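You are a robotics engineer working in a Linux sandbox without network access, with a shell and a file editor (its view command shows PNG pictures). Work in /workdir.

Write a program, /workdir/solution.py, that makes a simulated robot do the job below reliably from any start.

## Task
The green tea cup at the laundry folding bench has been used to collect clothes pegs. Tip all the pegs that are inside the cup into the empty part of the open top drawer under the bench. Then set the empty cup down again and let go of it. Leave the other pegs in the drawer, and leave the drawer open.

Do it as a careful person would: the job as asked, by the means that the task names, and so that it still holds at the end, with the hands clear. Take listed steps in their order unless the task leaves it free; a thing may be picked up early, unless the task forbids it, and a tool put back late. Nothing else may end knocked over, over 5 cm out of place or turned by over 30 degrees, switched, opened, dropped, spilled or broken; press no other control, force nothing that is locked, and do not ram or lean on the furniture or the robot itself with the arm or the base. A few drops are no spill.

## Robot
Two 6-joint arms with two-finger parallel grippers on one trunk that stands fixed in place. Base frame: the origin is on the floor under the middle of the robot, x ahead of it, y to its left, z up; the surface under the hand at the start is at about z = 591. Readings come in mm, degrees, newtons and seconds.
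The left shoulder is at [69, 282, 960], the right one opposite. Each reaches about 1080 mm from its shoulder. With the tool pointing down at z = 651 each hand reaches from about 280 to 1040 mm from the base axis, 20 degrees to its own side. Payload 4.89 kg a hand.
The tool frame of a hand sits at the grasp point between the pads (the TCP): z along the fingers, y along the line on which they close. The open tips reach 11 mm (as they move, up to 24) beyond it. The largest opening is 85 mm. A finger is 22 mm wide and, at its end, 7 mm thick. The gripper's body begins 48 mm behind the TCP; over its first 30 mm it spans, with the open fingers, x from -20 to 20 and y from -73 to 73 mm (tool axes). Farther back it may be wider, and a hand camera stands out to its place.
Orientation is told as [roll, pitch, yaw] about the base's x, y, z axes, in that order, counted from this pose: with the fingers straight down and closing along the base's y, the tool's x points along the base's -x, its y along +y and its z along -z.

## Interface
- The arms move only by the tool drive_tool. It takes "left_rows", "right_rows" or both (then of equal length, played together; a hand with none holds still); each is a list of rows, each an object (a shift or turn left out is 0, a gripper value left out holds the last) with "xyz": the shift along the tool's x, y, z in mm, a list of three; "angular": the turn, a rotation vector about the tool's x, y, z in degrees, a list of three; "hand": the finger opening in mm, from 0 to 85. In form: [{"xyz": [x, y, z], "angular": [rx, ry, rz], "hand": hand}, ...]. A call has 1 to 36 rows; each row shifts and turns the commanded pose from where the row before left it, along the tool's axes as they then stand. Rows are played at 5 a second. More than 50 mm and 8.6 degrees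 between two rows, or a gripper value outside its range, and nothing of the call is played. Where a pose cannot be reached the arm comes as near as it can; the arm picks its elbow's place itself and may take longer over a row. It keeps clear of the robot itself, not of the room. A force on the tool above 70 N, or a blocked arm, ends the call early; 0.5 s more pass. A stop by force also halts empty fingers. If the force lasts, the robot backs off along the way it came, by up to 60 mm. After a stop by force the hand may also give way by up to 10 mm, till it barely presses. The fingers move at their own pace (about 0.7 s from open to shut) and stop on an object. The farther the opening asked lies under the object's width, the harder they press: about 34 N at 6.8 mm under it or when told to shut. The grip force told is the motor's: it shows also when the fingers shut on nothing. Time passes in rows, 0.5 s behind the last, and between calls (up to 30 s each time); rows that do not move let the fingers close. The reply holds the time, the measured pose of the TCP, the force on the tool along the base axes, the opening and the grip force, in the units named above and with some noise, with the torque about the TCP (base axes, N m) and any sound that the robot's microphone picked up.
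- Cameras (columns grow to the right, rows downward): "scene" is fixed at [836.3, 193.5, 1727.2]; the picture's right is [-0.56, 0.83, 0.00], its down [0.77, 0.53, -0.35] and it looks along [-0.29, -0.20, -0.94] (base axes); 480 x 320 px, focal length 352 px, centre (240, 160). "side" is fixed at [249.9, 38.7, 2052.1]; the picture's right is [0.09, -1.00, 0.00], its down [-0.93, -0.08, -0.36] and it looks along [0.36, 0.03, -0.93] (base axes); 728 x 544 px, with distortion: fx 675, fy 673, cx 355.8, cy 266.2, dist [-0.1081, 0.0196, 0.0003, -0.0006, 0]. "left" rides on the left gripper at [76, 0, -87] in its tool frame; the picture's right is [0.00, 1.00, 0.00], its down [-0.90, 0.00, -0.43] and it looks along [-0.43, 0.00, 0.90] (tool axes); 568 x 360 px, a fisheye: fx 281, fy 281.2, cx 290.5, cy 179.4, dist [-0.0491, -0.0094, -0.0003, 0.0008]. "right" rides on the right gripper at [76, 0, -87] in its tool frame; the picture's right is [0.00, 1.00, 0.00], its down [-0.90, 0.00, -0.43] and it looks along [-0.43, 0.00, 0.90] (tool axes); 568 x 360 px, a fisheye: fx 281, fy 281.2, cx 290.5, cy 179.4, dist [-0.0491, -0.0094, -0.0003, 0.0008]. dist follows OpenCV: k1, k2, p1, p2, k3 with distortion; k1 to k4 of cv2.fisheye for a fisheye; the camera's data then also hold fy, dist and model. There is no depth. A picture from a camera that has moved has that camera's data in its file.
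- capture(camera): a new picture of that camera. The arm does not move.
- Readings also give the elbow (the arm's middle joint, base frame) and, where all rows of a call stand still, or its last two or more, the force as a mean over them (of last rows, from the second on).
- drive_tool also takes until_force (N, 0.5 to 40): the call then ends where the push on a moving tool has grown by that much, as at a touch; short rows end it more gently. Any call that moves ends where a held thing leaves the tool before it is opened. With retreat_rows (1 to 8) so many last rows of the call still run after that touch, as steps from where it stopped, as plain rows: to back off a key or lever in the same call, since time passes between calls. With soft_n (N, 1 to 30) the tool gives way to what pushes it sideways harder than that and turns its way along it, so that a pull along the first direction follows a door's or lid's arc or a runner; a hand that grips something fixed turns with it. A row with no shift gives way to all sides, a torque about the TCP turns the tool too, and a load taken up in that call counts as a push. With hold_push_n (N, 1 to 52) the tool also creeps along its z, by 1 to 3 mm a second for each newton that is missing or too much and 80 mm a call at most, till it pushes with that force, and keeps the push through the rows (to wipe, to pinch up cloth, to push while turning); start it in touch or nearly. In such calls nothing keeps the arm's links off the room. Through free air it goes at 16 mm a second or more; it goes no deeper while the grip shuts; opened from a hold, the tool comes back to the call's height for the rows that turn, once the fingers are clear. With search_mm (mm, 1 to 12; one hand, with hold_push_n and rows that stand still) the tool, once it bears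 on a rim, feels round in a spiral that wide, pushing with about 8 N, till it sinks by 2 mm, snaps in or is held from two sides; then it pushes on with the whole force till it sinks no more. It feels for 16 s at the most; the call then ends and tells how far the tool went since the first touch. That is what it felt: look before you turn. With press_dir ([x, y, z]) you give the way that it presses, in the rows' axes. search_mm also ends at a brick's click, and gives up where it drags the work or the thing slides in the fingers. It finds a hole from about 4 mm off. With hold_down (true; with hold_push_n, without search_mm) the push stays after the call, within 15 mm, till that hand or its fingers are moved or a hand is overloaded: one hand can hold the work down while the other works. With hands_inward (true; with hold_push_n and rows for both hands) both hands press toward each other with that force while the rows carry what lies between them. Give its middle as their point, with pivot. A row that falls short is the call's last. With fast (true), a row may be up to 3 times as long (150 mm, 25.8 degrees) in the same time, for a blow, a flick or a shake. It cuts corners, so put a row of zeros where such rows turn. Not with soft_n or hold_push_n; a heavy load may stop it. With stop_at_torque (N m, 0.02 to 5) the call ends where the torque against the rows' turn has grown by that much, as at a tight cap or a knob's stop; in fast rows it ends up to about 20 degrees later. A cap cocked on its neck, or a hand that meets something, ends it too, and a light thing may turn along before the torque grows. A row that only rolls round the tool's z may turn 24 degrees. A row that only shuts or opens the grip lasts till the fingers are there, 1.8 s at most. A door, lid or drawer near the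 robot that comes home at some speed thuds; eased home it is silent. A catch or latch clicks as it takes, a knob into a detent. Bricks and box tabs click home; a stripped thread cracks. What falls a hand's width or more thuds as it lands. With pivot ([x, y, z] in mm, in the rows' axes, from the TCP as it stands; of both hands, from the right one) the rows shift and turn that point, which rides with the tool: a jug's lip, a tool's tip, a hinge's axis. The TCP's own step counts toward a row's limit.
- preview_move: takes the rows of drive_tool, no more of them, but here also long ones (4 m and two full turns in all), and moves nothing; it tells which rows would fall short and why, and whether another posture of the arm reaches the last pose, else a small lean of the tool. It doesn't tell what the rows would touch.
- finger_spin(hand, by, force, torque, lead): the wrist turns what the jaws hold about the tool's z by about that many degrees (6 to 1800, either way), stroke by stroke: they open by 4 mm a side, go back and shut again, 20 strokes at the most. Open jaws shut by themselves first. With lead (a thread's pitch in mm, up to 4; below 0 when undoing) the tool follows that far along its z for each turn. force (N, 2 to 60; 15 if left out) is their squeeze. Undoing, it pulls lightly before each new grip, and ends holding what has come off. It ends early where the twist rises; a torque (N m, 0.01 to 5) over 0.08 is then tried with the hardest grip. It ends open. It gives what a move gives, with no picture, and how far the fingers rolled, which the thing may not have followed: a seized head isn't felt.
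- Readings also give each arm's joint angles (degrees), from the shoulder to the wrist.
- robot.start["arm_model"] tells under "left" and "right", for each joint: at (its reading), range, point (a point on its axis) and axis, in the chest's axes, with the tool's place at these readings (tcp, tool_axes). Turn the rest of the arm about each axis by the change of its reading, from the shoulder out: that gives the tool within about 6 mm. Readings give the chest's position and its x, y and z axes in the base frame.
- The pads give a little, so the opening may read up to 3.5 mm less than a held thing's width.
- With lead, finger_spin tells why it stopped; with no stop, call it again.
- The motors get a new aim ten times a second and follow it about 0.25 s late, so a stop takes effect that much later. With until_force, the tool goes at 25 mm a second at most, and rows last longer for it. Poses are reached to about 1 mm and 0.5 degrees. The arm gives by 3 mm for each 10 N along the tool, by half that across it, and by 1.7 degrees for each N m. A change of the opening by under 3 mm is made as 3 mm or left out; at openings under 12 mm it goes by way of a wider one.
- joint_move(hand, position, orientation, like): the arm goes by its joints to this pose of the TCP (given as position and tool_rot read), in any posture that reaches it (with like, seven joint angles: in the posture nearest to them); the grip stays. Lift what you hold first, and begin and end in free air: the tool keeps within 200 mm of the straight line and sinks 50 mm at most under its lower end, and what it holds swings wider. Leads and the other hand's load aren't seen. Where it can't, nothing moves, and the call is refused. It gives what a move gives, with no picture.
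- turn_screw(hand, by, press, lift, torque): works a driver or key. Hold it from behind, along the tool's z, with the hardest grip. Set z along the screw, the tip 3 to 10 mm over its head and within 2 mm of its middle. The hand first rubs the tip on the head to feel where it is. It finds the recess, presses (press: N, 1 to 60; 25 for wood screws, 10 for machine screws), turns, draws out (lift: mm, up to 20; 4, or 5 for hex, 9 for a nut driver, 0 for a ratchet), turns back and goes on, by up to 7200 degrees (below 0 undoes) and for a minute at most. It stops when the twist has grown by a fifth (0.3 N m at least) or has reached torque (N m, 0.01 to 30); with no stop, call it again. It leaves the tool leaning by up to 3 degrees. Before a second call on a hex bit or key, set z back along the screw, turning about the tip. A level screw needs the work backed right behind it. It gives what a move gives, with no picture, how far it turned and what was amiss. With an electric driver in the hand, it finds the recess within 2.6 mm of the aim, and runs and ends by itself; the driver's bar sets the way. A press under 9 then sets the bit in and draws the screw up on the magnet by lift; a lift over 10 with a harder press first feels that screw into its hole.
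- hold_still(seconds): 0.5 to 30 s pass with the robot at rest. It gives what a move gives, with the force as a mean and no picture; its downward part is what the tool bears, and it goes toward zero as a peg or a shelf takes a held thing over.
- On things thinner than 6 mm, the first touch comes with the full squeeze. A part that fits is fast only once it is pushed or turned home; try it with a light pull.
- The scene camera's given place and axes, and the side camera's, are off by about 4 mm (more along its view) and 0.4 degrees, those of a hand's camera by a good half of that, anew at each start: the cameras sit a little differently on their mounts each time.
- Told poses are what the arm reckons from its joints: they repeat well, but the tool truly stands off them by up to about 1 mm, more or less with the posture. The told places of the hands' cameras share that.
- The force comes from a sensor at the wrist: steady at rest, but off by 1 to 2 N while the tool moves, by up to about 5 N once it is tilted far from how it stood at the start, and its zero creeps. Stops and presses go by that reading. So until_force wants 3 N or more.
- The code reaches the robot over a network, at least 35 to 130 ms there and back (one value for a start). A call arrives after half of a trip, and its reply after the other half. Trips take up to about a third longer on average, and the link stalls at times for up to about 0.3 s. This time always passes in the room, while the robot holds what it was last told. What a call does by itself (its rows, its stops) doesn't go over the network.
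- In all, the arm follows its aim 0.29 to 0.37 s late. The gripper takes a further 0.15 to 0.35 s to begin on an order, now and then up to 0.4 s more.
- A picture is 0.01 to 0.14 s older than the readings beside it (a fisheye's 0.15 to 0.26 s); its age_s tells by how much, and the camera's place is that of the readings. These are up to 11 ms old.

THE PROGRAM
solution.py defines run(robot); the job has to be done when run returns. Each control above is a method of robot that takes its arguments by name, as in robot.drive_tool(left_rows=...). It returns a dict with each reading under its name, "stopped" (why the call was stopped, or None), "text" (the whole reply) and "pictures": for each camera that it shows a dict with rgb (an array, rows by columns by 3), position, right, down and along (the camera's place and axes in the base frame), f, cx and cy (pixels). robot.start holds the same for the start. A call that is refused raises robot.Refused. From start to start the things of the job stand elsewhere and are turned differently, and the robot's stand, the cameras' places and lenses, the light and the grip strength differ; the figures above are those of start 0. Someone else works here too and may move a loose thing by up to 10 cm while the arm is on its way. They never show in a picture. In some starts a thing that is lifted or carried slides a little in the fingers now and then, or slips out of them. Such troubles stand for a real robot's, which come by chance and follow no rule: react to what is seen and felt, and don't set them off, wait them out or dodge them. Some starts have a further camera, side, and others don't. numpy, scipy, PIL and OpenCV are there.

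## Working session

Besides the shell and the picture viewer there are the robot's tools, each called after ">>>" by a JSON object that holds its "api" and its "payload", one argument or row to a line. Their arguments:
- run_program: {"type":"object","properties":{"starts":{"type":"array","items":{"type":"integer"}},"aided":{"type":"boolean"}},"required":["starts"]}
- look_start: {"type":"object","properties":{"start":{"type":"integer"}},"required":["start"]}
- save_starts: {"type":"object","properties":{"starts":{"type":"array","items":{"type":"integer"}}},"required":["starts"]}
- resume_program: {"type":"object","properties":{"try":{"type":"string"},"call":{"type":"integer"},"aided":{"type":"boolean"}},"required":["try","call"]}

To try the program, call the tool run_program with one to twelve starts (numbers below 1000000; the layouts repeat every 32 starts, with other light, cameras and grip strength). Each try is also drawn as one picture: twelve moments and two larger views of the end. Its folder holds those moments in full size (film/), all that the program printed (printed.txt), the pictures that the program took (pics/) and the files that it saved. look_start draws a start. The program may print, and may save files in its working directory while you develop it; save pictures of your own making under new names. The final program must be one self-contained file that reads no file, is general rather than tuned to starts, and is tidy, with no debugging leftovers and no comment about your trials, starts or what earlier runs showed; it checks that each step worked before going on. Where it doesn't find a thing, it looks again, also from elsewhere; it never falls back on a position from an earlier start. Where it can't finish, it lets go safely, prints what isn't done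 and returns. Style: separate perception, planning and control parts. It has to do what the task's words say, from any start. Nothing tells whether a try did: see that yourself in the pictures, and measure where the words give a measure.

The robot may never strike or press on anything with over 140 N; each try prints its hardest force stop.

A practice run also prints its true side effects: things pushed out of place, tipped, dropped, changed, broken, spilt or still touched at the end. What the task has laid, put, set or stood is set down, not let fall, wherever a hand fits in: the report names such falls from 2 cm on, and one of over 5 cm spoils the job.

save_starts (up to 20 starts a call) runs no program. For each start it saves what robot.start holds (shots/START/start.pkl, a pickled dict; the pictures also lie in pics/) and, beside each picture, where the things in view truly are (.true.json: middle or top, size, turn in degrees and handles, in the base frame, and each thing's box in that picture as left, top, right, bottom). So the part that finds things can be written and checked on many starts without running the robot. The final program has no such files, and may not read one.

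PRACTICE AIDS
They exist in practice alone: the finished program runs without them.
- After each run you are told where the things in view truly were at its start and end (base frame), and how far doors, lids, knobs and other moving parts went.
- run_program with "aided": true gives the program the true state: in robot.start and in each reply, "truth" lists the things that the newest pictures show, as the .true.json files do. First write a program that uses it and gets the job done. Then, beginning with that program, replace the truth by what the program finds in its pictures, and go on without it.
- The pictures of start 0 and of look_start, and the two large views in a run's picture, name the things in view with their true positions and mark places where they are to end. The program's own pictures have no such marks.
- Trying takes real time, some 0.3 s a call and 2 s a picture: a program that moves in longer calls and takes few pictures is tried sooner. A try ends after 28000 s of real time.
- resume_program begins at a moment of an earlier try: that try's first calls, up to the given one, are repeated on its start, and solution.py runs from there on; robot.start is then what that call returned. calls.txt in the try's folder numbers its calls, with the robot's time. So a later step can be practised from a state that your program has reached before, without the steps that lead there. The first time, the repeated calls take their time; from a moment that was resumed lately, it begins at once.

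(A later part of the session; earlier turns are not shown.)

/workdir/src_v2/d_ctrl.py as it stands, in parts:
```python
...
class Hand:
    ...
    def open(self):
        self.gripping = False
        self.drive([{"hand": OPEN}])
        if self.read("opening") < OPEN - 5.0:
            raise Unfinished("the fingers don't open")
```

```bash
cd /workdir && cat solution.py | tail -n +621
```

```text
    """Finds moves of one arm that keep clear of the furniture, the robot and its other arm."""

    def __init__(self, arm, other_arm, drawer, cup):
        self.arm, self.drawer, self.cup = arm, drawer, cup
        gap, half, far = drawer.gap, BOX_HALF_WIDTH, 2000.0
        boxes = [[[gap, -far, 0], [gap + BENCH_DEPTH, far, BENCH_TOP + 3]],
                 [[gap + 40, -far, 0], [gap + BENCH_DEPTH, far, BENCH_TOP + 8]],
                 [[gap + BENCH_DEPTH - 60, -far, 0], [far, far, far]],
                 [[0, -FRONT_HALF_WIDTH, 0], [FRONT_THICKNESS, FRONT_HALF_WIDTH, FRONT_TOP]],
                 [[-35, -70, 0], [FRONT_THICKNESS + WALL_THICKNESS, 70, WALL_TOP + 15]],
                 [[0, -half, 0], [FRONT_THICKNESS + WALL_THICKNESS, half, WALL_TOP]],
                 [[0, -half, 0], [gap, WALL_THICKNESS - half, WALL_TOP]],
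                 [[0, half - WALL_THICKNESS, 0], [gap, half, WALL_TOP]],
                 [[0, -half, 0], [gap, half, DRAWER_FLOOR]]]
        if cup is not None:  # whatever it stands on may spread out around it
            y = drawer.from_base(cup.foot)[1]
            boxes.append([[gap + 40, y - 500, 0], [gap + BENCH_DEPTH, y + 120, cup.foot[2]]])
        self.furniture = np.array(boxes)
        self.trunk = arm.chest + np.array([[[-120, -555, -260], [165, 555, -160]], [[-115, -30, -160], [-55, 30, 700]]])
        self.fixed = np.concatenate([*Arm.balls(*other_arm.home_pose, other_arm.solve(*other_arm.home_pose)[2]),
                                     [[*(a.base + z * UP), 70.0] for a in (arm, other_arm) for z in (-110, -40, 20)]])

    def assess(self, position, axes, hold=None):
        """The clearance at each pose, far below zero where the arm can't take it, and the
        joint angles. With a hold, the cup in the hand counts too."""
        joints, usable, corners = self.arm.solve(position, axes)
        clearance = np.full(usable.shape, -1e3)
        position, axes = position[usable], axes[usable]
        hand, arm = Arm.balls(position, axes, [corner[usable] for corner in corners])
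        balls = np.concatenate([hand, arm], -2)
        gaps = [(box_gaps(self.drawer.from_base(balls[..., :3]), self.furniture) - balls[..., 3]).min(-1),
                (box_gaps(balls[..., :3], self.trunk) - balls[..., 3]).min(-1),
                ball_gaps(balls[:, :-8], self.fixed) - 15.0,
                ball_gaps(hand[:, :len(HAND_BALLS)], arm)]
        if hold is not None:
            rings = position[:, None] + hold.cup_at().rings(CUP_PROFILE[[0, 1, 4]], 12) @ np.swapaxes(axes, -1, -2)
            gaps.append(box_gaps(self.drawer.from_base(rings), self.furniture).min(-1))
        clearance[usable] = np.min(gaps, 0)
        return clearance, joints

    def path_clearance(self, stations, hold=None):
        clearance, joints = self.assess(*poses_of(np.vstack([stations[0], between(stations)])), hold)
        return clearance.min() if np.abs(np.diff(joints, axis=0)).max() < 20.0 else -1e3

    def transit(self, joints, pose):
        """Poses that take the empty hand from these joint angles to the pose, by as low
        an arc as is clear, also of the cup; None if there is none."""
        goal, usable, _ = self.arm.solve(*pose)
        if not usable:
            return None
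        count = int(np.abs(goal - joints).max() / 4.0) + 3
        shares = np.linspace(0.0, 1.0, count + 1)[1:]
        positions, axes = map(np.array, zip(*[self.arm.pose_at(joints + (goal - joints) * s) for s in shares]))
        for arc in (0.0, 40.0, 80.0, 140.0):
            raised = positions + arc * np.sin(np.pi * shares)[:, None] * UP
            clearance, _ = self.assess(raised, axes)
            if self.cup is not None:
                balls = np.concatenate(Arm.balls(raised, axes, self.arm.solve(raised, axes)[2]), -2)
                clearance = np.minimum(clearance, ball_gaps(balls, np.array([[*self.cup.at(45.0), 48.0]])))
            if clearance.min() >= min(AMPLE_CLEARANCE, clearance[0] - 2.0, clearance[-1] - 2.0) > 0.0:
                return list(zip(raised, axes))
        return None

    def roomy(self, stations):
        stations = np.array(stations)
        return stations[self.assess(*poses_of(stations))[0] > AMPLE_CLEARANCE]

    def drawer_lookouts(self):
        """Stations from which the hand's camera sees the whole drawer."""
        return self.roomy([[*self.drawer.to_base([0.55 * self.drawer.gap, side * 165.0, BENCH_TOP + 200.0]),
                            self.drawer.yaw + side * 90.0 + skew, 90.0] for skew in (0, 20, -20) for side in (-1, 1)])

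    def bench_lookouts(self):
        """Stations from which the hand's camera sees a stretch of the bench."""
        return self.roomy([[*self.drawer.to_base([self.drawer.gap, y, BENCH_TOP + 250.0]), self.drawer.yaw + skew, 45.0]
                           for skew in (-35.0, 35.0) for y in (-150.0, -400.0, 150.0, 400.0)])

    def grips(self, hold):
        """The stations at which the cup can be taken, each with its clearance and wrist roll."""
        grips = placing(hold.cup_at().foot, self.cup.foot, np.arange(-180.0, 180.0, 2.0), hold.pitch)
        ways = np.stack([grips, moved(grips, up=LIFT), moved(grips, *NEAR), moved(grips, *LOOK)], 1)
        clearance, joints = self.assess(*poses_of(ways))
        # Joints near their stops count as a tight place.
        spare = np.minimum(joints - self.arm.limits[:, 0], self.arm.limits[:, 1] - joints) * [2, 2, 0.5, 2, 2.5, 1.2]
        clearance = np.minimum(clearance.min(1), 12.0 + spare.min((1, 2)))
        good = (clearance > LEAST_CLEARANCE) & (np.ptp(joints, axis=1).max(1) < 40.0)
        return list(zip(grips[good], clearance[good], joints[good, 0, 5]))

    def tip_at(self, spot, heading, hold):
        """The way to tip the cup with its lip over this spot of the drawer's floor, at each
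        tilt as low as is clear; None if there is none."""
        heights = np.arange(38.0, 150.0, 10.0)[:, None]
        spots = spot - LIP_RETREATS[:, None] * turn(heading * UP)[:, 0]
        choices = placing(hold.lip, spots + heights[..., None] * UP, heading, hold.pitch + LOW_TILTS)
        clearance = self.assess(*poses_of(choices), hold)[0]
        merits = np.minimum(clearance, AMPLE_CLEARANCE) - 0.2 * heights - 1e3 * (clearance < LEAST_CLEARANCE + 2.0)
        count = np.cumprod(merits.max(0) > -100.0).sum()
        if count == 0 or LOW_TILTS[count - 1] < ENOUGH_TILT:
            return None
        best = merits.argmax(0)[:count]
        tilt = choices[best, np.arange(count)]
        rises = np.array([[BENCH_TOP - DRAWER_FLOOR + 110.0], heights[best[0]] + 100.0])
        down = np.vstack([placing(hold.lip, spot + rises * UP, heading, hold.pitch + SAFE_TILTS), tilt[0]])
        clearance = self.path_clearance([*down, *tilt[1:], down[1]], hold)
        merit = min(clearance, AMPLE_CLEARANCE) - 0.2 * heights[best[:5]].mean() + 2.0 * count
        return Tip(down, tilt, clearance, merit) if clearance > LEAST_CLEARANCE else None

    def tip(self, stretch, heading, hold):
        """The best way to tip the cup at this heading so that the pegs land in the middle
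        of the empty stretch, or None."""
        y = np.mean(stretch) - PEG_SLIDE * np.sin(np.radians(heading - self.drawer.yaw))
        tips = [self.tip_at(self.drawer.to_base([share * self.drawer.gap, y, DRAWER_FLOOR]), heading, hold)
                for share in (0.5, 0.58, 0.66)]
        return max(filter(None, tips), key=lambda tip: tip.merit, default=None)

    def carry(self, lifted, above, hold, long_way):
        """The clearest of a few ways from the lifted cup to above the drawer, and its clearance.
        The long way has the hand spin round over the drawer, as the wrist can't roll past its stop."""
        ends = [above]
        if long_way:
            swing = wrap(above[3] - lifted[3])
            swing -= np.copysign(360.0, swing)
            ends = [np.r_[above[:3], lifted[3] + share * swing, above[4]] for share in (0.1, 0.4, 0.7, 1.0)]
        ways = []
        for share, rise, tilt in itertools.product((0.3, 0.6), (10.0, 50.0), (10.0, 30.0)):
            via = lifted + share * np.r_[ends[0][:3] - lifted[:3], wrap(ends[0][3] - lifted[3]), 0.0]
            via[2], via[4] = lifted[2] + rise, hold.pitch + tilt
            ways.append([lifted, via, *ends])
        clearances = [self.path_clearance(way, hold) for way in ways]
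        k = np.argmax(np.minimum(clearances, AMPLE_CLEARANCE))
        return ways[k], clearances[k]

    def route(self, stretch):
        """The best way to take the cup, carry it and tip it away from the other pegs, or None."""
        along = self.drawer.yaw + np.copysign(90.0, np.mean(stretch))
        options = []
        for hold in map(Hold, PITCHES):
            grips = self.grips(hold)
            tips = [self.tip(stretch, along + skew, hold) for skew in (0, -10, 10, -20, 20)] if grips else []
            for tip in filter(None, tips):
                roll = self.arm.solve(*poses_of(tip.down[0]))[0][5]
                for grip, clearance, grip_roll in grips:
                    swing = abs(grip_roll - roll)
                    merit = min(clearance, AMPLE_CLEARANCE) + tip.merit - 0.1 * abs(tip.down[0, 3] - along)
                    merit -= 0.03 * swing + 0.05 * abs(wrap(grip[3] - tip.down[0, 3]))
                    options.append((merit, hold, grip, tip, swing > 180.0, min(clearance, tip.clearance)))
        options.sort(key=lambda option: -option[0])
        for _, hold, grip, tip, long_way, clearance in options[:10] + options[10::max(1, len(options) // 60)]:
            carry, carry_clearance = self.carry(moved(grip, up=LIFT), tip.down[0], hold, long_way)
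            if carry_clearance > max(LEAST_CLEARANCE, min(clearance, AMPLE_CLEARANCE) - 6.0):
                return Route(hold, grip, carry, tip)
        return None

    def landing(self, grip, hold):
        """The station, at a dip near the grip's, that stands the held cup in its place as
        upright as is clear for the arm."""
        dips = sorted(grip[4] + np.arange(-14.0, 15.0, 2.0), key=lambda dip: abs(dip - hold.pitch))
        stations = placing(hold.cup_at().foot, self.cup.foot, grip[3], dips)
        clearance = self.assess(*poses_of(np.stack([stations, moved(stations, up=LIFT)])))[0].min(0)
        return stations[np.argmax(np.minimum(clearance, LEAST_CLEARANCE))]


# ---------------------------------------------------------------- control

OPEN = 85.0
MOST_ROWS = 36
REST = {"xyz": [0.0, 0.0, 0.0]}


class Unfinished(Exception):
    """The job can't go on; the text tells why."""


class CupLost(Exception):
    """The cup isn't between the fingers."""


class Hand:
    """Drives one arm and keeps its latest readings."""

    def __init__(self, robot, side):
        self.robot, self.side, self.readings = robot, side, robot.start
        self.arm = Arm(robot.start, side)
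        self.gripping = False

    def read(self, name):
        return np.array(self.readings[f"{self.side}_{name}"], float)

    @property
    def pose(self):
        axes = Rotation.from_euler("xyz", self.read("tool_rot"), degrees=True).as_matrix() @ TOOL_DOWN
        return self.read("position"), axes

    @property
    def station(self):
        return station_of(self.pose)

    @property
    def joints(self):
        return self.read("joint angles")[Arm.JOINTS]

    def look(self, camera=None):
        camera = camera or self.side
        return View(self.robot.capture(camera=camera)["pictures"][camera])

    def drive(self, rows, **options):
        """Plays the rows, and makes sure that a held cup is still there. Gives why it stopped, or None."""
        self.readings = self.robot.drive_tool(**{f"{self.side}_rows": rows}, **options)
        stopped = self.readings["stopped"]
        if self.gripping:
            if stopped:
                self.readings = self.robot.hold_still(seconds=0.5)
            if not 1.5 * CUP_RADIUS < self.read("opening") < 2.2 * CUP_RADIUS:
                raise CupLost
        return stopped

    def play(self, poses, step, **options):
        """Moves through the poses, by at most step mm a row. Gives why it stopped, or None."""
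        position, axes = self.pose
        rows = []
        for goal, goal_axes in poses:
            shift, twist = goal - position, turn_between(axes, goal_axes)
            count = int(max(norm(shift) / step, norm(twist) / 7.0)) + 1
            for _ in range(count):
                rows.append({"xyz": (shift @ axes / count).tolist(), "angular": (twist / count).tolist()})
                axes = axes @ turn(twist / count)
            position = goal
        rows += [REST, REST]
        for first in range(0, len(rows), MOST_ROWS):
            stopped = self.drive(rows[first:first + MOST_ROWS], **options)
            if stopped:
                return stopped
        return None

    def follow(self, poses):
        """Moves through free air, and makes sure that it has arrived."""
        poses = list(poses)
        stopped = self.play(poses, 40.0)
        if stopped:
            raise Unfinished(f"the arm was {stopped}")
        (position, axes), (goal, goal_axes) = self.pose, poses[-1]
        if norm(goal - position) > 8.0 or norm(turn_between(axes, goal_axes)) > 3.0:
            raise Unfinished("the arm fell short of a pose")

    def travel(self, stations, step=25.0, swing=4.0):
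        """Moves through the stations, by at most step mm and swing degrees a row."""
        self.follow(zip(*poses_of(between([self.station, *stations], step, swing))))

    def shake(self, stroke):
        """Jerks the hand by this shift in the tool's frame and back, a few times."""
        stopped = self.drive([{"xyz": stroke.tolist()}, {"xyz": (-stroke).tolist()}] * 4 + [REST] * 3)
        if stopped:
            raise Unfinished(f"the arm was {stopped}")

    def feel_toward(self, station):
        """Creeps toward the station, and tells whether it touched something on the way."""
        return self.play([poses_of(station)], 3.0, until_force=4.0) is not None

    def close(self):
        self.gripping = True
        self.drive([{"hand": 0.0}])

    def open(self):
        self.gripping = False
        self.drive([{"hand": OPEN}])
        if self.read("opening") < OPEN - 5.0:
            raise Unfinished("the fingers don't open")


# ---------------------------------------------------------------- the job

MOST_LOOKS, MOST_GRIPS, MOST_TIPS = 6, 5, 3
LEAST_STRETCH = 170.0
MOST_SLIDE, MOST_SWING = 10.0, 10.0  # of the cup in the fingers, before it is taken anew


class Job:
    """Finds the drawer and the cup, and sees the steps through, each with its check."""

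    def __init__(self, robot):
        self.robot = robot
        self.hand, self.idle = Hand(robot, "right"), Hand(robot, "left")
        self.views = []
        self.drawer = self.stretch = self.cup = self.route = self.hold = None
        self.emptied = self.stood = False

    @property
    def planner(self):
        return Planner(self.hand.arm, self.idle.arm, self.drawer, self.cup)

    def try_going(self, pose):
        poses = self.planner.transit(self.hand.joints, pose)
        if poses is not None:
            self.hand.follow(poses)
        return poses is not None

    def go(self, pose):
        if not self.try_going(pose):
            raise Unfinished("there is no clear way for the arm")

    def change_hands(self):
        self.go(self.hand.arm.home_pose)
        self.hand, self.idle = self.idle, self.hand

    # Looking

    def room_views(self):
        """The views of the start, and then others from the hands raised and turned."""
        yield [View(picture) for picture in self.robot.start["pictures"].values()]
        for spin, hand in itertools.product((60.0, -60.0), (self.hand, self.idle)):
            position, axes = hand.pose
            hand.follow([(position + 60.0 * UP, turn(spin * UP) @ axes)])
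            views = [hand.look(), hand.look("scene")]
            hand.follow([(position, axes)])
            yield views

    def lookout_views(self, stations):
        """The views of the hand's camera from those of the stations to which there is a way."""
        return (self.hand.look() for station in stations if self.try_going(poses_of(station)))

    def find_drawer(self):
        for views in self.room_views():
            self.views += views
            self.drawer, found = fit_drawer(self.views, search_drawer(self.views))
            if found.max() > CLEAR_OUTLINE:
                return
        raise Unfinished("the open drawer can't be found")

    def find_cup(self, views):
        """Looks for the cup in these views, and then from places over the bench's edge."""
        cup = search_cup(views, self.drawer)
        if cup is None:
            sightings = (search_cup([view, self.hand.look("scene")], self.drawer)
                         for view in self.lookout_views(self.planner.bench_lookouts()))
            cup = next(filter(None, sightings), None)
        if cup is None:
            raise Unfinished("the cup can't be found standing on the bench")
        self.cup = cup

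    def find_empty_part(self):
        """Measures the drawer from close by, and finds where no pegs lie in it."""
        for _ in range(2):
            for view in self.lookout_views(self.planner.drawer_lookouts()):
                drawer, found = fit_drawer([*self.views, view], self.drawer)
                stretch = empty_stretch(*floor_marks(view, drawer, self.hand.pose))
                if found[-1] > 0.5 * CLEAR_OUTLINE and np.ptp(stretch) > LEAST_STRETCH:
                    self.drawer, self.stretch = drawer, stretch
                    return
            self.change_hands()
        raise Unfinished("no empty part of the drawer can be found")

    def look_at_hold(self):
        """Measures how the cup sits in the fingers, and gives the view."""
        view = self.hand.look()
        self.hold = measure_hold(view, self.hand.pose, self.hold) or self.hold
        return view

    def sits_well(self):
        self.look_at_hold()
        meant = self.route.hold
        return abs(self.hold.height - meant.height) < MOST_SLIDE and abs(self.hold.pitch - meant.pitch) < MOST_SWING

    def sees_pegs(self):
        view = self.look_at_hold()
        return shows_pegs(view, self.hold.cup_at(self.hand.pose))

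    # Taking the cup

    def plan(self):
        self.route = self.planner.route(self.stretch)
        if self.route is None:
            self.route = Planner(self.idle.arm, self.hand.arm, self.drawer, self.cup).route(self.stretch)
            if self.route is None:
                raise Unfinished("neither arm has a clear way to take the cup and tip it")
            self.change_hands()

    def face_cup(self):
        """Goes to where the way to the grip begins, and gives the view from there."""
        self.plan()
        self.go(poses_of(moved(self.route.grip, *LOOK)))
        return self.hand.look()

    def reach_round_cup(self):
        """Brings the open fingers round the cup in three steps with a look after each.
        Tells whether the cup was where it was expected each time."""
        far = self.face_cup()
        cup = measure_cup(far, self.drawer)
        if cup is None:
            self.find_cup([self.hand.look("scene")])
            return False
        shift, self.cup = norm(cup.foot - self.cup.foot), cup
        if shift > 30.0:
            return False

        self.plan()
        self.go(poses_of(moved(self.route.grip, *NEAR)))
        cup, found = fit_cup([far, self.hand.look()], self.cup)
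        if found.min() < CLEAR_OUTLINE:
            return False
        self.cup = cup

        grip = placing(self.route.hold.cup_at().foot, cup.foot, *self.route.grip[3:])
        self.hand.travel([grip], 12.0)
        cup, found = fit_cup([self.hand.look()], self.cup)
        if found[0] < CLEAR_OUTLINE or norm(cup.foot - self.cup.foot) > 9.0:
            self.back_off()
            return False
        return True

    def take_cup(self):
        if not any(self.reach_round_cup() for _ in range(MOST_LOOKS)):
            raise Unfinished("the fingers can't be brought round the cup")
        self.hold, self.stood = self.route.hold, False
        self.hand.close()
        self.hand.travel([moved(self.hand.station, up=LIFT)], 10.0)

    # Tipping

    def empty_cup(self, last_chance):
        """Carries the cup over the drawer and tips it till no peg is seen in it. Breaks off
        where the cup has slid far in the fingers, unless this is the last chance."""
        if not self.sits_well() and not last_chance:
            return
        self.hand.travel(self.route.carry[1:])
        if not self.sits_well() and not last_chance:
            return
        for _ in range(MOST_TIPS):
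            tip = self.planner.tip(self.stretch, self.route.tip.down[0, 3], self.hold)
            if tip is None:
                return
            self.hand.travel(tip.down)
            self.hand.travel(tip.tilt[1:], 12.0, 2.0)
            if self.sees_pegs():
                self.hand.shake(-25.0 * self.hold.cup_at().axis)
            self.hand.travel(tip.up)
            if not self.sees_pegs():
                self.emptied = True
                return

    # Putting the cup back

    def rise_to(self, height):
        station = self.hand.station
        if station[2] < height:
            self.hand.travel([moved(station, up=height - station[2])])

    def back_off(self):
        station = self.hand.station
        self.hand.travel([moved(station, *NEAR), moved(station, *LOOK)], 15.0)

    def carry_back(self):
        """Takes the cup back to above its place, from wherever it is on its way."""
        way = np.vstack([self.route.carry[0], between(self.route.carry)])
        self.rise_to(way[:, 2].min() - 20.0)
        station = self.hand.station
        nearest = np.argmin(norm(way[:, :3] - station[:3]) + np.abs(wrap(way[:, 3] - station[3])))
        if nearest > 0:
            self.hand.travel(moved(way[nearest::-1], up=max(0.0, self.hold.height - GRIP_HEIGHT)), 26.0, 4.1)
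            self.look_at_hold()

    def put_back(self):
        """Stands the cup where it was taken from, feeling for the touch, and lets go."""
        self.carry_back()
        landing = self.planner.landing(self.route.grip, self.hold)
        self.hand.travel([moved(landing, up=np.clip(self.hand.station[2] - landing[2], 5.0, 20.0))], 10.0)
        if not self.hand.feel_toward(moved(landing, up=-15.0)):
            raise Unfinished("the cup found nothing to stand on")
        self.hand.open()
        self.back_off()

    def check_cup_stands(self):
        cup = measure_cup(self.hand.look(), self.drawer, UPRIGHT_OUTLINE)
        if cup is None:
            self.find_cup([self.hand.look("scene")])
            cup = measure_cup(self.face_cup(), self.drawer, UPRIGHT_OUTLINE)
        if cup is None:
            raise Unfinished("the cup doesn't stand upright")
        self.cup, self.stood = cup, True

    def check_pegs_landed(self):
        for view in self.lookout_views(self.planner.drawer_lookouts()):
            marks, _ = floor_marks(view, self.drawer, self.hand.pose, contrast=0.2)
            if (np.abs(marks[:, 1] - np.mean(self.stretch)) < 0.5 * np.ptp(self.stretch) - 10.0).any():
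                return
        raise Unfinished("no tipped peg is seen in the empty part of the drawer")

    # The whole

    def work(self):
        self.find_drawer()
        self.find_cup(self.views)
        self.find_empty_part()
        for grips_left in reversed(range(MOST_GRIPS)):
            try:
                self.take_cup()
                self.empty_cup(last_chance=grips_left == 0)
                self.put_back()
            except CupLost:
                self.hand.open()
                self.rise_to(self.cup.foot[2] + CUP_HEIGHT)
                self.back_off()
            self.check_cup_stands()
            if self.emptied:
                return self.check_pegs_landed()
        raise Unfinished("the cup doesn't come empty")

    def let_go_safely(self):
        """Puts a held cup back, or else lowers it onto whatever lies below, and lets go."""
        if self.hand.gripping:
            with suppress(Exception):
                self.put_back()
        if self.hand.gripping:
            with suppress(Exception):
                self.hand.feel_toward(moved(self.hand.station, up=DRAWER_FLOOR - self.hand.station[2]))
            with suppress(Exception):
                self.hand.open()
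                self.back_off()


def run(robot):
    job = Job(robot)
    try:
        job.work()
        print("Done: the pegs are in the drawer and the empty cup stands on the bench.")
    except Exception as reason:  # whatever went wrong, the hand mustn't be left holding the cup
        job.let_go_safely()
        print(f"Not done: {reason}.",
              "The cup was seen empty." if job.emptied else "The pegs may still be in the cup.",
              "It was seen standing." if job.stood else "It wasn't seen standing at the end.")
```

View /workdir/runs/020_start422/film.png

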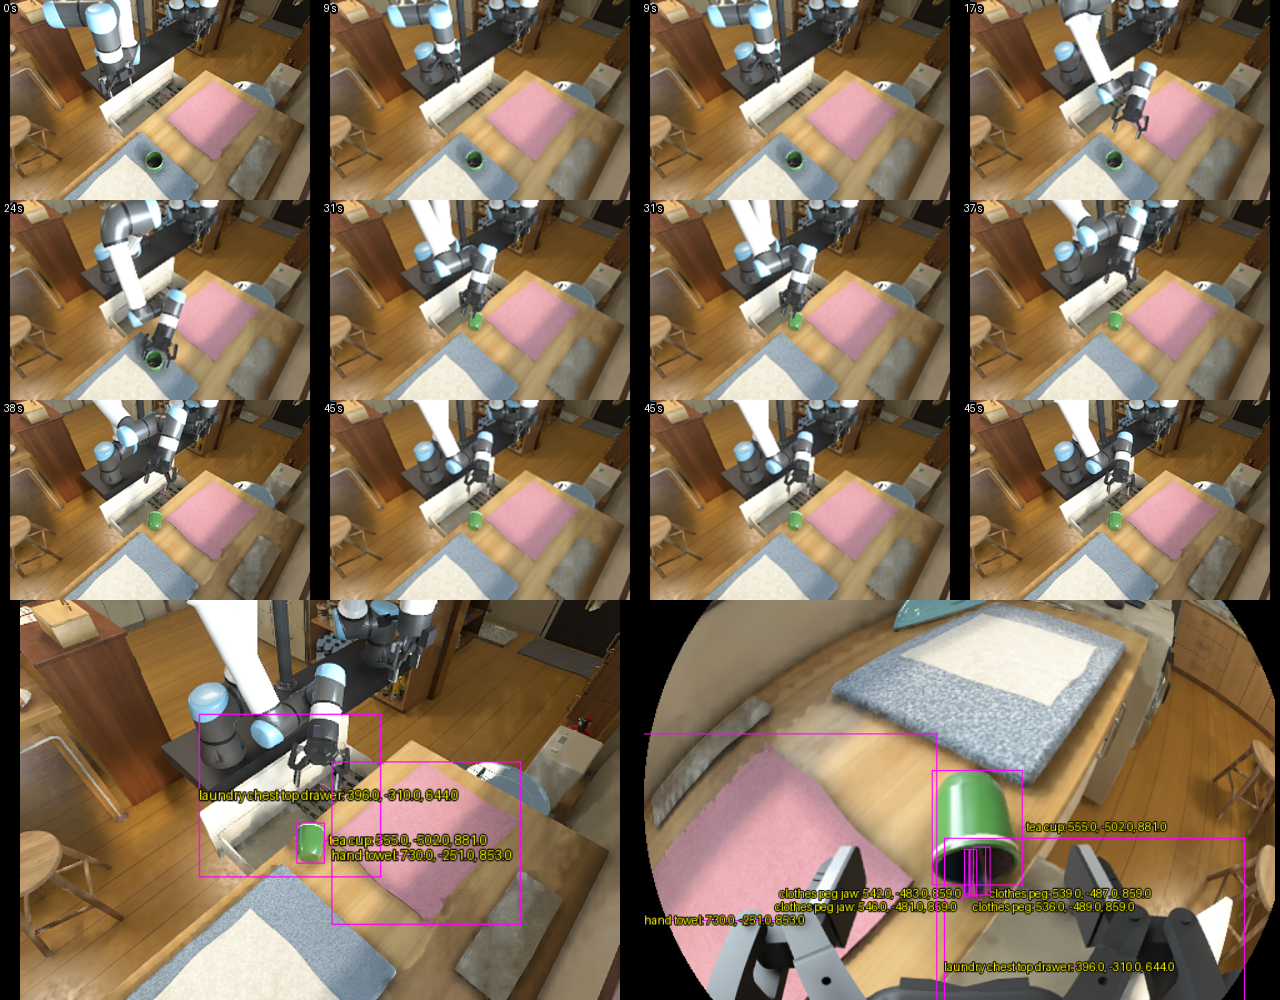

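```bash
cd /workdir && mkdir -p v && python3 -c "
from PIL import Image
import glob
fs=['008_right','011_right','014_right','021_right','025_right','022_scene']
ims=[Image.open('runs/020_start422/pics/%s.png'%f).convert('RGB').resize((568,360)) for f in fs]
W=Image.new('RGB',(568*3,720))
for i,im in enumerate(ims): W.paste(im,((i%3)*568,(i//3)*360))
W.save('v/f422.png')
"; ls tools src
```

```text
src:
a_head.py
b_perc.py
c_plan.py
d_ctrl.py
e_job.py

tools:
build.sh
cam.py
data.py
devwrap.py
ends.py
faults.py
fbuild.py
inhand.py
kin.py
land.py
mont.py
pk.py
pm.py
summ.py
t1.py
t10.py
t11.py
t12.py
t13.py
t14.py
t15.py
t16.py
t17.py
t18.py
t19.py
t2.py
t20.py
t21.py
t22.py
t23.py
t3.py
t30.py
t31.py
t32.py
t33.py
t34.py
t4.py
t5.py
t6.py
t7.py
t8.py
t9.py
```

View /workdir/v/f422.png

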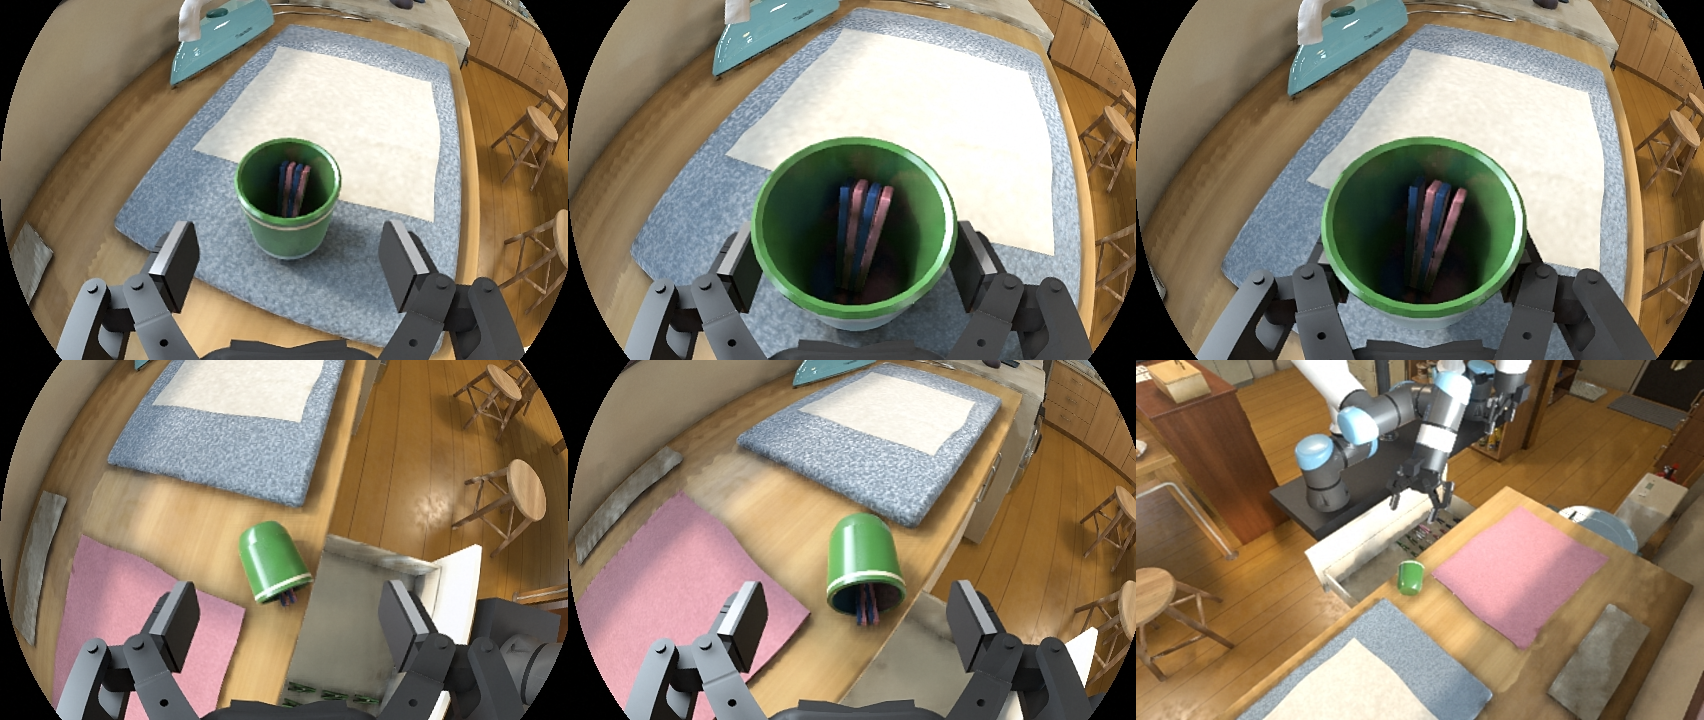

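```bash
cd /workdir && cat tools/ends.py | head -40; cat tools/build.sh; cat tools/devwrap.py | head -80; cat tools/faults.py; cat tools/fbuild.py
```

```text
# for each run: the cup's inside before, the cup's inside after, the drawer after
import sys,glob,json,numpy as np
from PIL import Image,ImageDraw
runs=sys.argv[1:]; n=3; W=420;H=150
m=Image.new('RGB',(n*W,H*((len(runs)+n-1)//n)))
for i,r in enumerate(runs):
    fs=sorted(glob.glob(r+'/pics/*_right.png'))[1:]
    a=Image.open(fs[4]).crop((170,130,410,360)).resize((130,H-10)); b=Image.open(fs[-3]).crop((170,130,410,360)).resize((130,H-10))
    c=Image.open(fs[-1]).crop((190,20,390,230)).resize((155,H-10))
    x,y=(i%n)*W,(i//n)*H
    for im,dx in ((a,0),(b,130),(c,260)): m.paste(im.point(lambda v:min(255,int(255*(v/255)**0.65))),(x+dx,y+10))
    ImageDraw.Draw(m).text((x,y),r.split('_')[-1],fill='yellow')
m.save('v/ends.png')
#!/bin/bash
cd /workdir
cat src/a_head.py src/b_perc.py src/c_plan.py src/d_ctrl.py src/e_job.py > solution.py
[ "$1" = dev ] && cat tools/devwrap.py >> solution.py
python3 -m py_compile solution.py && wc -l solution.py


import pickle as _pickle
_run = run
_f = None
def _log(*a):
    print(*a, file=_f, flush=True)
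class _Log:
    def __init__(s, r):
        s._r, s.start, s.Refused, s.n, s.last = r, r.start, r.Refused, 0, r.start
        _pickle.dump(r.start, open('start.pkl', 'wb'))
    def __getattr__(s, name):
        f = getattr(s._r, name)
        def call(**k):
            t = f(**k); s.n += 1
            if name == 'capture':
                _pickle.dump({'cam': k['camera'], 'reply': t, 'readings': {a: b for a, b in s.last.items() if a not in ('pictures',)}}, open(f'{s.n:03d}_{k["camera"]}.pkl', 'wb'))
                _log(f'  [{s.n}] capture', k['camera'], [(x['centre'], x.get('tilt')) for x in t.get('truth', []) if x['name'] in ('tea cup',)])
            elif 'time' in t:
                s.last = t; sd = 'left' if 'left_rows' in k else 'right'
                _log(f'  [{s.n}] {name} t={t["time"]}', len(k.get(sd + '_rows', [])), sd, t[sd + '_position'], 'F', t[sd + '_contact_force'], 'open', t[sd + '_opening'], t[sd + '_grip_force'], t['stopped'] or '', [l for l in t['text'].split('\n') if 'heard' in l.lower() or 'out of reach' in l.lower()] or '')
            return t
        return call
_notes = []
def _trace(owner, name, show):
    inner = owner[name] if isinstance(owner, dict) else getattr(owner, name)
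    def outer(*a, **k):
        r = inner(*a, **k)
        text = show(r, a)
        if text is not None: _log(name, text)
        return r
    if isinstance(owner, dict): owner[name] = outer
    else: setattr(owner, name, outer)
def _note(t, r): _notes.append(t); return r
_g = globals()
_trace(_g, 'fit_drawer', lambda r, a: f'{r[0].x:.0f} {r[0].y:.0f} {r[0].yaw:.1f} {r[0].gap:.0f} {r[1]}')
_trace(_g, 'search_cup', lambda r, a: r and r.foot)
_trace(_g, 'fit_cup', lambda r, a: f'{r[0].foot} {np.round(r[1] * 100)}')
_trace(_g, 'measure_hold', lambda r, a: _note('?' if r is None else f'{r.pitch:.0f}/{r.height:.0f}', r and f'pitch {r.pitch:.1f} height {r.height:.1f} ahead {r.ahead:.1f}') or 'None')
_trace(_g, 'shows_pegs', lambda r, a: _note('PEGS' if r else 'empty', r))
_trace(_g, 'empty_stretch', lambda r, a: np.array(r))
_trace(Planner, 'route', lambda r, a: 'None' if r is None else f'pitch {r.hold.pitch} grip {r.grip} carry {len(r.carry)} tip {r.tip.down[0]} {len(r.tip.tilt)} clear {r.tip.clearance:.0f}')
_trace(Job, 'reach_round_cup', lambda r, a: _note('grip' if r else 'RELOOK', r))
_trace(Job, 'sits_well', lambda r, a: r if r else _note('REGRIP', r))
_trace(Job, 'change_hands', lambda r, a: _note('CHANGE', 'done'))
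def run(robot):
    global _f
    _f = open('log.txt', 'w'); _notes.clear()
    np.set_printoptions(precision=1, suppress=True, linewidth=200)
    r = _Log(robot)
    _run(r)
    print(' '.join(_notes), r.last['time'])

# ---- fault injection (development only)
_run2 = run
def _nth(owner, name, when, act):
    get = (lambda: owner[name]) if isinstance(owner, dict) else (lambda: getattr(owner, name))
    inner = get(); n = [0]
    def outer(*a, **k):
        n[0] += 1
        return act(inner, a, k) if n[0] in when else inner(*a, **k)
    if isinstance(owner, dict): owner[name] = outer
    else: setattr(owner, name, outer)
def _slip(hand):
    hand.readings = hand.robot.drive_tool(**{hand.side + '_rows': [{'hand': 85.0}]})
    hand.drive([{'hand': 0.0}])
def _shifted(d):
    def act(f, a, k):
        r = f(*a, **k); job = a[0]
        job.cup = Cup(job.cup.foot + job.drawer.axes @ np.array([*d, 0.0]), UP); return r
    return act
def _inject(name, robot):
    for f in name.split('+'):
        if f == 'noside': robot.start['pictures'].pop('side', None)
        if f == 'nocup': _nth(_g, 'search_cup', {1, 2}, lambda f, a, k: None)
        if f == 'nodrawer': _nth(_g, 'fit_drawer', {1, 2}, lambda f, a, k: (f(*a, **k)[0], np.zeros(len(a[0]))))
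        if f == 'nostretch': _nth(_g, 'empty_stretch', set(range(1, 3)), lambda f, a, k: (0.0, 0.0))
        if f == 'nostretchR':
            def act(f, a, k):
                return f(*a, **k)[:0] if a[0].arm.base[1] < 0 else f(*a, **k)[:1]
            _nth(Planner, 'drawer_lookouts', {1, 2}, act)
        if f.startswith('off'): _nth(Job, 'find_empty_part', {1}, _shifted(eval(f[3:])))
        if f.startswith('late'):   # the far look is wrong, as if the cup were moved after it
            d = eval(f[4:])
            def act(f, a, k):
                c = f(*a, **k); return c and Cup(c.foot + a[1].axes @ np.array([*d, 0.0]), UP)
            _nth(Job, 'find_empty_part', {1}, _shifted(d)); _nth(_g, 'measure_cup', {1}, act)
        if f == 'sliplift':
            def act(f, a, k):
                j = a[0]; assert any(j.reach_round_cup() for _ in range(3)); j.hold, j.stood = j.route.hold, False
                j.hand.close(); j.hand.travel([moved(j.hand.station, up=22.0)], 10.0)
                j.hand.readings = j.robot.drive_tool(right_rows=[{'hand': 85.0}]); j.hand.travel([moved(j.hand.station, up=13.0)], 10.0)
            _nth(Job, 'take_cup', {1}, act)
        if f == 'slipback':
            def act(f, a, k):
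                f(*a, **k); j = a[0]
                j.hand.readings = j.robot.drive_tool(right_rows=[{'hand': 85.0}]); j.hand.drive([REST])
            _nth(Job, 'carry_back', {1}, act)
        if f == 'slipdrawer':
            def act(f, a, k):
                j = a[0]; j.hand.travel(j.route.carry[1:]); j.hand.travel(j.route.tip.down); _slip(j.hand)
            _nth(Job, 'empty_cup', {1}, act)
        if f == 'slipcarry':
            def act(f, a, k):
                j = a[0]; j.hand.travel(between(j.route.carry)[:2]); _slip(j.hand)
            _nth(Job, 'empty_cup', {1}, act)
        if f == 'sliptilt':
            def act(f, a, k): _slip(a[0].hand)
            _nth(Job, 'sees_pegs', {1}, act)
        if f == 'pegs': _nth(_g, 'shows_pegs', {1, 2}, lambda f, a, k: True)
        if f == 'stuck':
            def act(f, a, k): raise Unfinished('injected')
            _nth(Job, 'sees_pegs', {1}, act)
def run(robot):
    key = tuple(robot.start['right_position'])
    name = next((v for k, v in _FAULTS.items() if norm(np.subtract(k, key)) < 1.0), '')
    print('FAULT', name); _inject(name, robot)
    _run2(robot)
import sys,pickle,subprocess
subprocess.run(['/workdir/tools/build.sh','dev'])
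F={tuple(pickle.load(open(f'/workdir/shots/{a.split("=")[0]}/start.pkl','rb'))['right_position']):a.split('=')[1] for a in sys.argv[1:]}
open('/workdir/solution.py','a').write(f'_FAULTS={F!r}\n'+open('/workdir/tools/faults.py').read())
```

```bash
cd /workdir && for s in 400 409 412 416 420 425 428 431; do d=$(ls -d runs/*_start$s | tail -1); echo $d $(wc -l < $d/calls.txt) $(cat $d/printed.txt) ; ls $d/pics | grep right.png | tr '\n' ' '; echo; done; cat tools/pm.py | head -40
```

```text
runs/018_start400 44 Done: the pegs are in the drawer and the empty cup stands on the bench.
000_right.png 003_right.png 006_right.png 008_right.png 011_right.png 014_right.png 022_right.png 024_right.png 027_right.png 029_right.png 033_right.png 036_right.png 041_right.png 044_right.png 047_right.png 054_right.png 057_right.png 
runs/018_start409 44 Done: the pegs are in the drawer and the empty cup stands on the bench.
000_right.png 003_right.png 006_right.png 008_right.png 011_right.png 014_right.png 022_right.png 024_right.png 027_right.png 029_right.png 033_right.png 036_right.png 041_right.png 044_right.png 047_right.png 054_right.png 057_right.png 
runs/019_start412 87 Done: the pegs are in the drawer and the empty cup stands on the bench.
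000_right.png 004_right.png 010_right.png 012_right.png 015_right.png 018_right.png 024_right.png 030_right.png 038_right.png 040_right.png 043_right.png 045_right.png 049_right.png 056_right.png 059_right.png 065_right.png 067_right.png 071_right.png 078_right.png 080_right.png 083_right.png 085_right.png 088_right.png 091_right.png 096_right.png 098_right.png 101_right.png 107_right.png 110_right.png 
runs/019_start416 45 Done: the pegs are in the drawer and the empty cup stands on the bench.
000_right.png 004_right.png 007_right.png 009_right.png 012_right.png 015_right.png 023_right.png 025_right.png 028_right.png 030_right.png 034_right.png 037_right.png 042_right.png 045_right.png 048_right.png 055_right.png 058_right.png 
runs/019_start420 66 Done: the pegs are in the drawer and the empty cup stands on the bench.
000_right.png 003_right.png 006_right.png 008_right.png 011_right.png 014_right.png 017_right.png 020_right.png 027_right.png 030_right.png 032_right.png 035_right.png 038_right.png 041_right.png 044_right.png 051_right.png 054_right.png 056_right.png 059_right.png 062_right.png 065_right.png 069_right.png 072_right.png 074_right.png 082_right.png 084_right.png 
runs/020_start425 64 Done: the pegs are in the drawer and the empty cup stands on the bench.
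000_right.png 004_right.png 007_right.png 009_right.png 012_right.png 015_right.png 018_right.png 021_right.png 028_right.png 031_right.png 033_right.png 036_right.png 039_right.png 047_right.png 050_right.png 052_right.png 055_right.png 058_right.png 061_right.png 066_right.png 069_right.png 071_right.png 079_right.png 081_right.png 
runs/020_start428 44 Done: the pegs are in the drawer and the empty cup stands on the bench.
000_right.png 003_right.png 006_right.png 008_right.png 011_right.png 014_right.png 022_right.png 024_right.png 027_right.png 029_right.png 033_right.png 035_right.png 041_right.png 044_right.png 047_right.png 054_right.png 057_right.png 
runs/020_start431 49 Done: the pegs are in the drawer and the empty cup stands on the bench.
000_right.png 004_right.png 007_right.png 009_right.png 012_right.png 015_right.png 018_right.png 021_right.png 028_right.png 031_right.png 033_right.png 036_right.png 039_right.png 042_right.png 047_right.png 050_right.png 053_right.png 060_right.png 063_right.png 
import pickle,sys,numpy as np,cv2,glob
# usage: pm.py ncols scale files...
nc=int(sys.argv[1]); sc=float(sys.argv[2]); ims=[]; w,h=int(568*sc),int(360*sc)
for f in sys.argv[3:]:
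    r=pickle.load(open(f,'rb')); im=r['reply']['pictures'][r['cam']]['rgb'][...,::-1]; im=cv2.resize(im,(w,h),interpolation=cv2.INTER_AREA).copy()
    cv2.putText(im,f[-22:-4],(5,14),0,0.45,(0,0,255),1); ims.append(im)
nr=(len(ims)+nc-1)//nc
M=np.zeros((h*nr,w*nc,3),np.uint8)
for k,im in enumerate(ims): M[k//nc*h:k//nc*h+h,k%nc*w:k%nc*w+w]=im
cv2.imwrite('v/pk.png',M)
```

```bash
cd /workdir && cat > tools/strip.py <<'EOF'
import sys,glob
from PIL import Image,ImageDraw
runs=sys.argv[1:]; w,h=170,108; per=10
rows=[]
for r in runs:
    fs=sorted(glob.glob(r+'/pics/*_right.png'))[4:]
    for k in range(0,len(fs),per): rows.append((r,fs[k:k+per]))
m=Image.new('RGB',(per*w,h*len(rows)))
for j,(r,fs) in enumerate(rows):
    for i,f in enumerate(fs):
        m.paste(Image.open(f).resize((w,h)),(i*w,j*h)); ImageDraw.Draw(m).text((i*w,j*h),r[-3:]+' '+f.split('/')[-1][:3],fill='yellow')
m.save('v/strip.png')
EOF
python3 tools/strip.py runs/019_start412 runs/019_start420 runs/020_start425 runs/020_start431 runs/019_start416; python3 tools/ends.py $(ls -d runs/019_* runs/020_* | grep -v 422)
```

```text
(no output)
```

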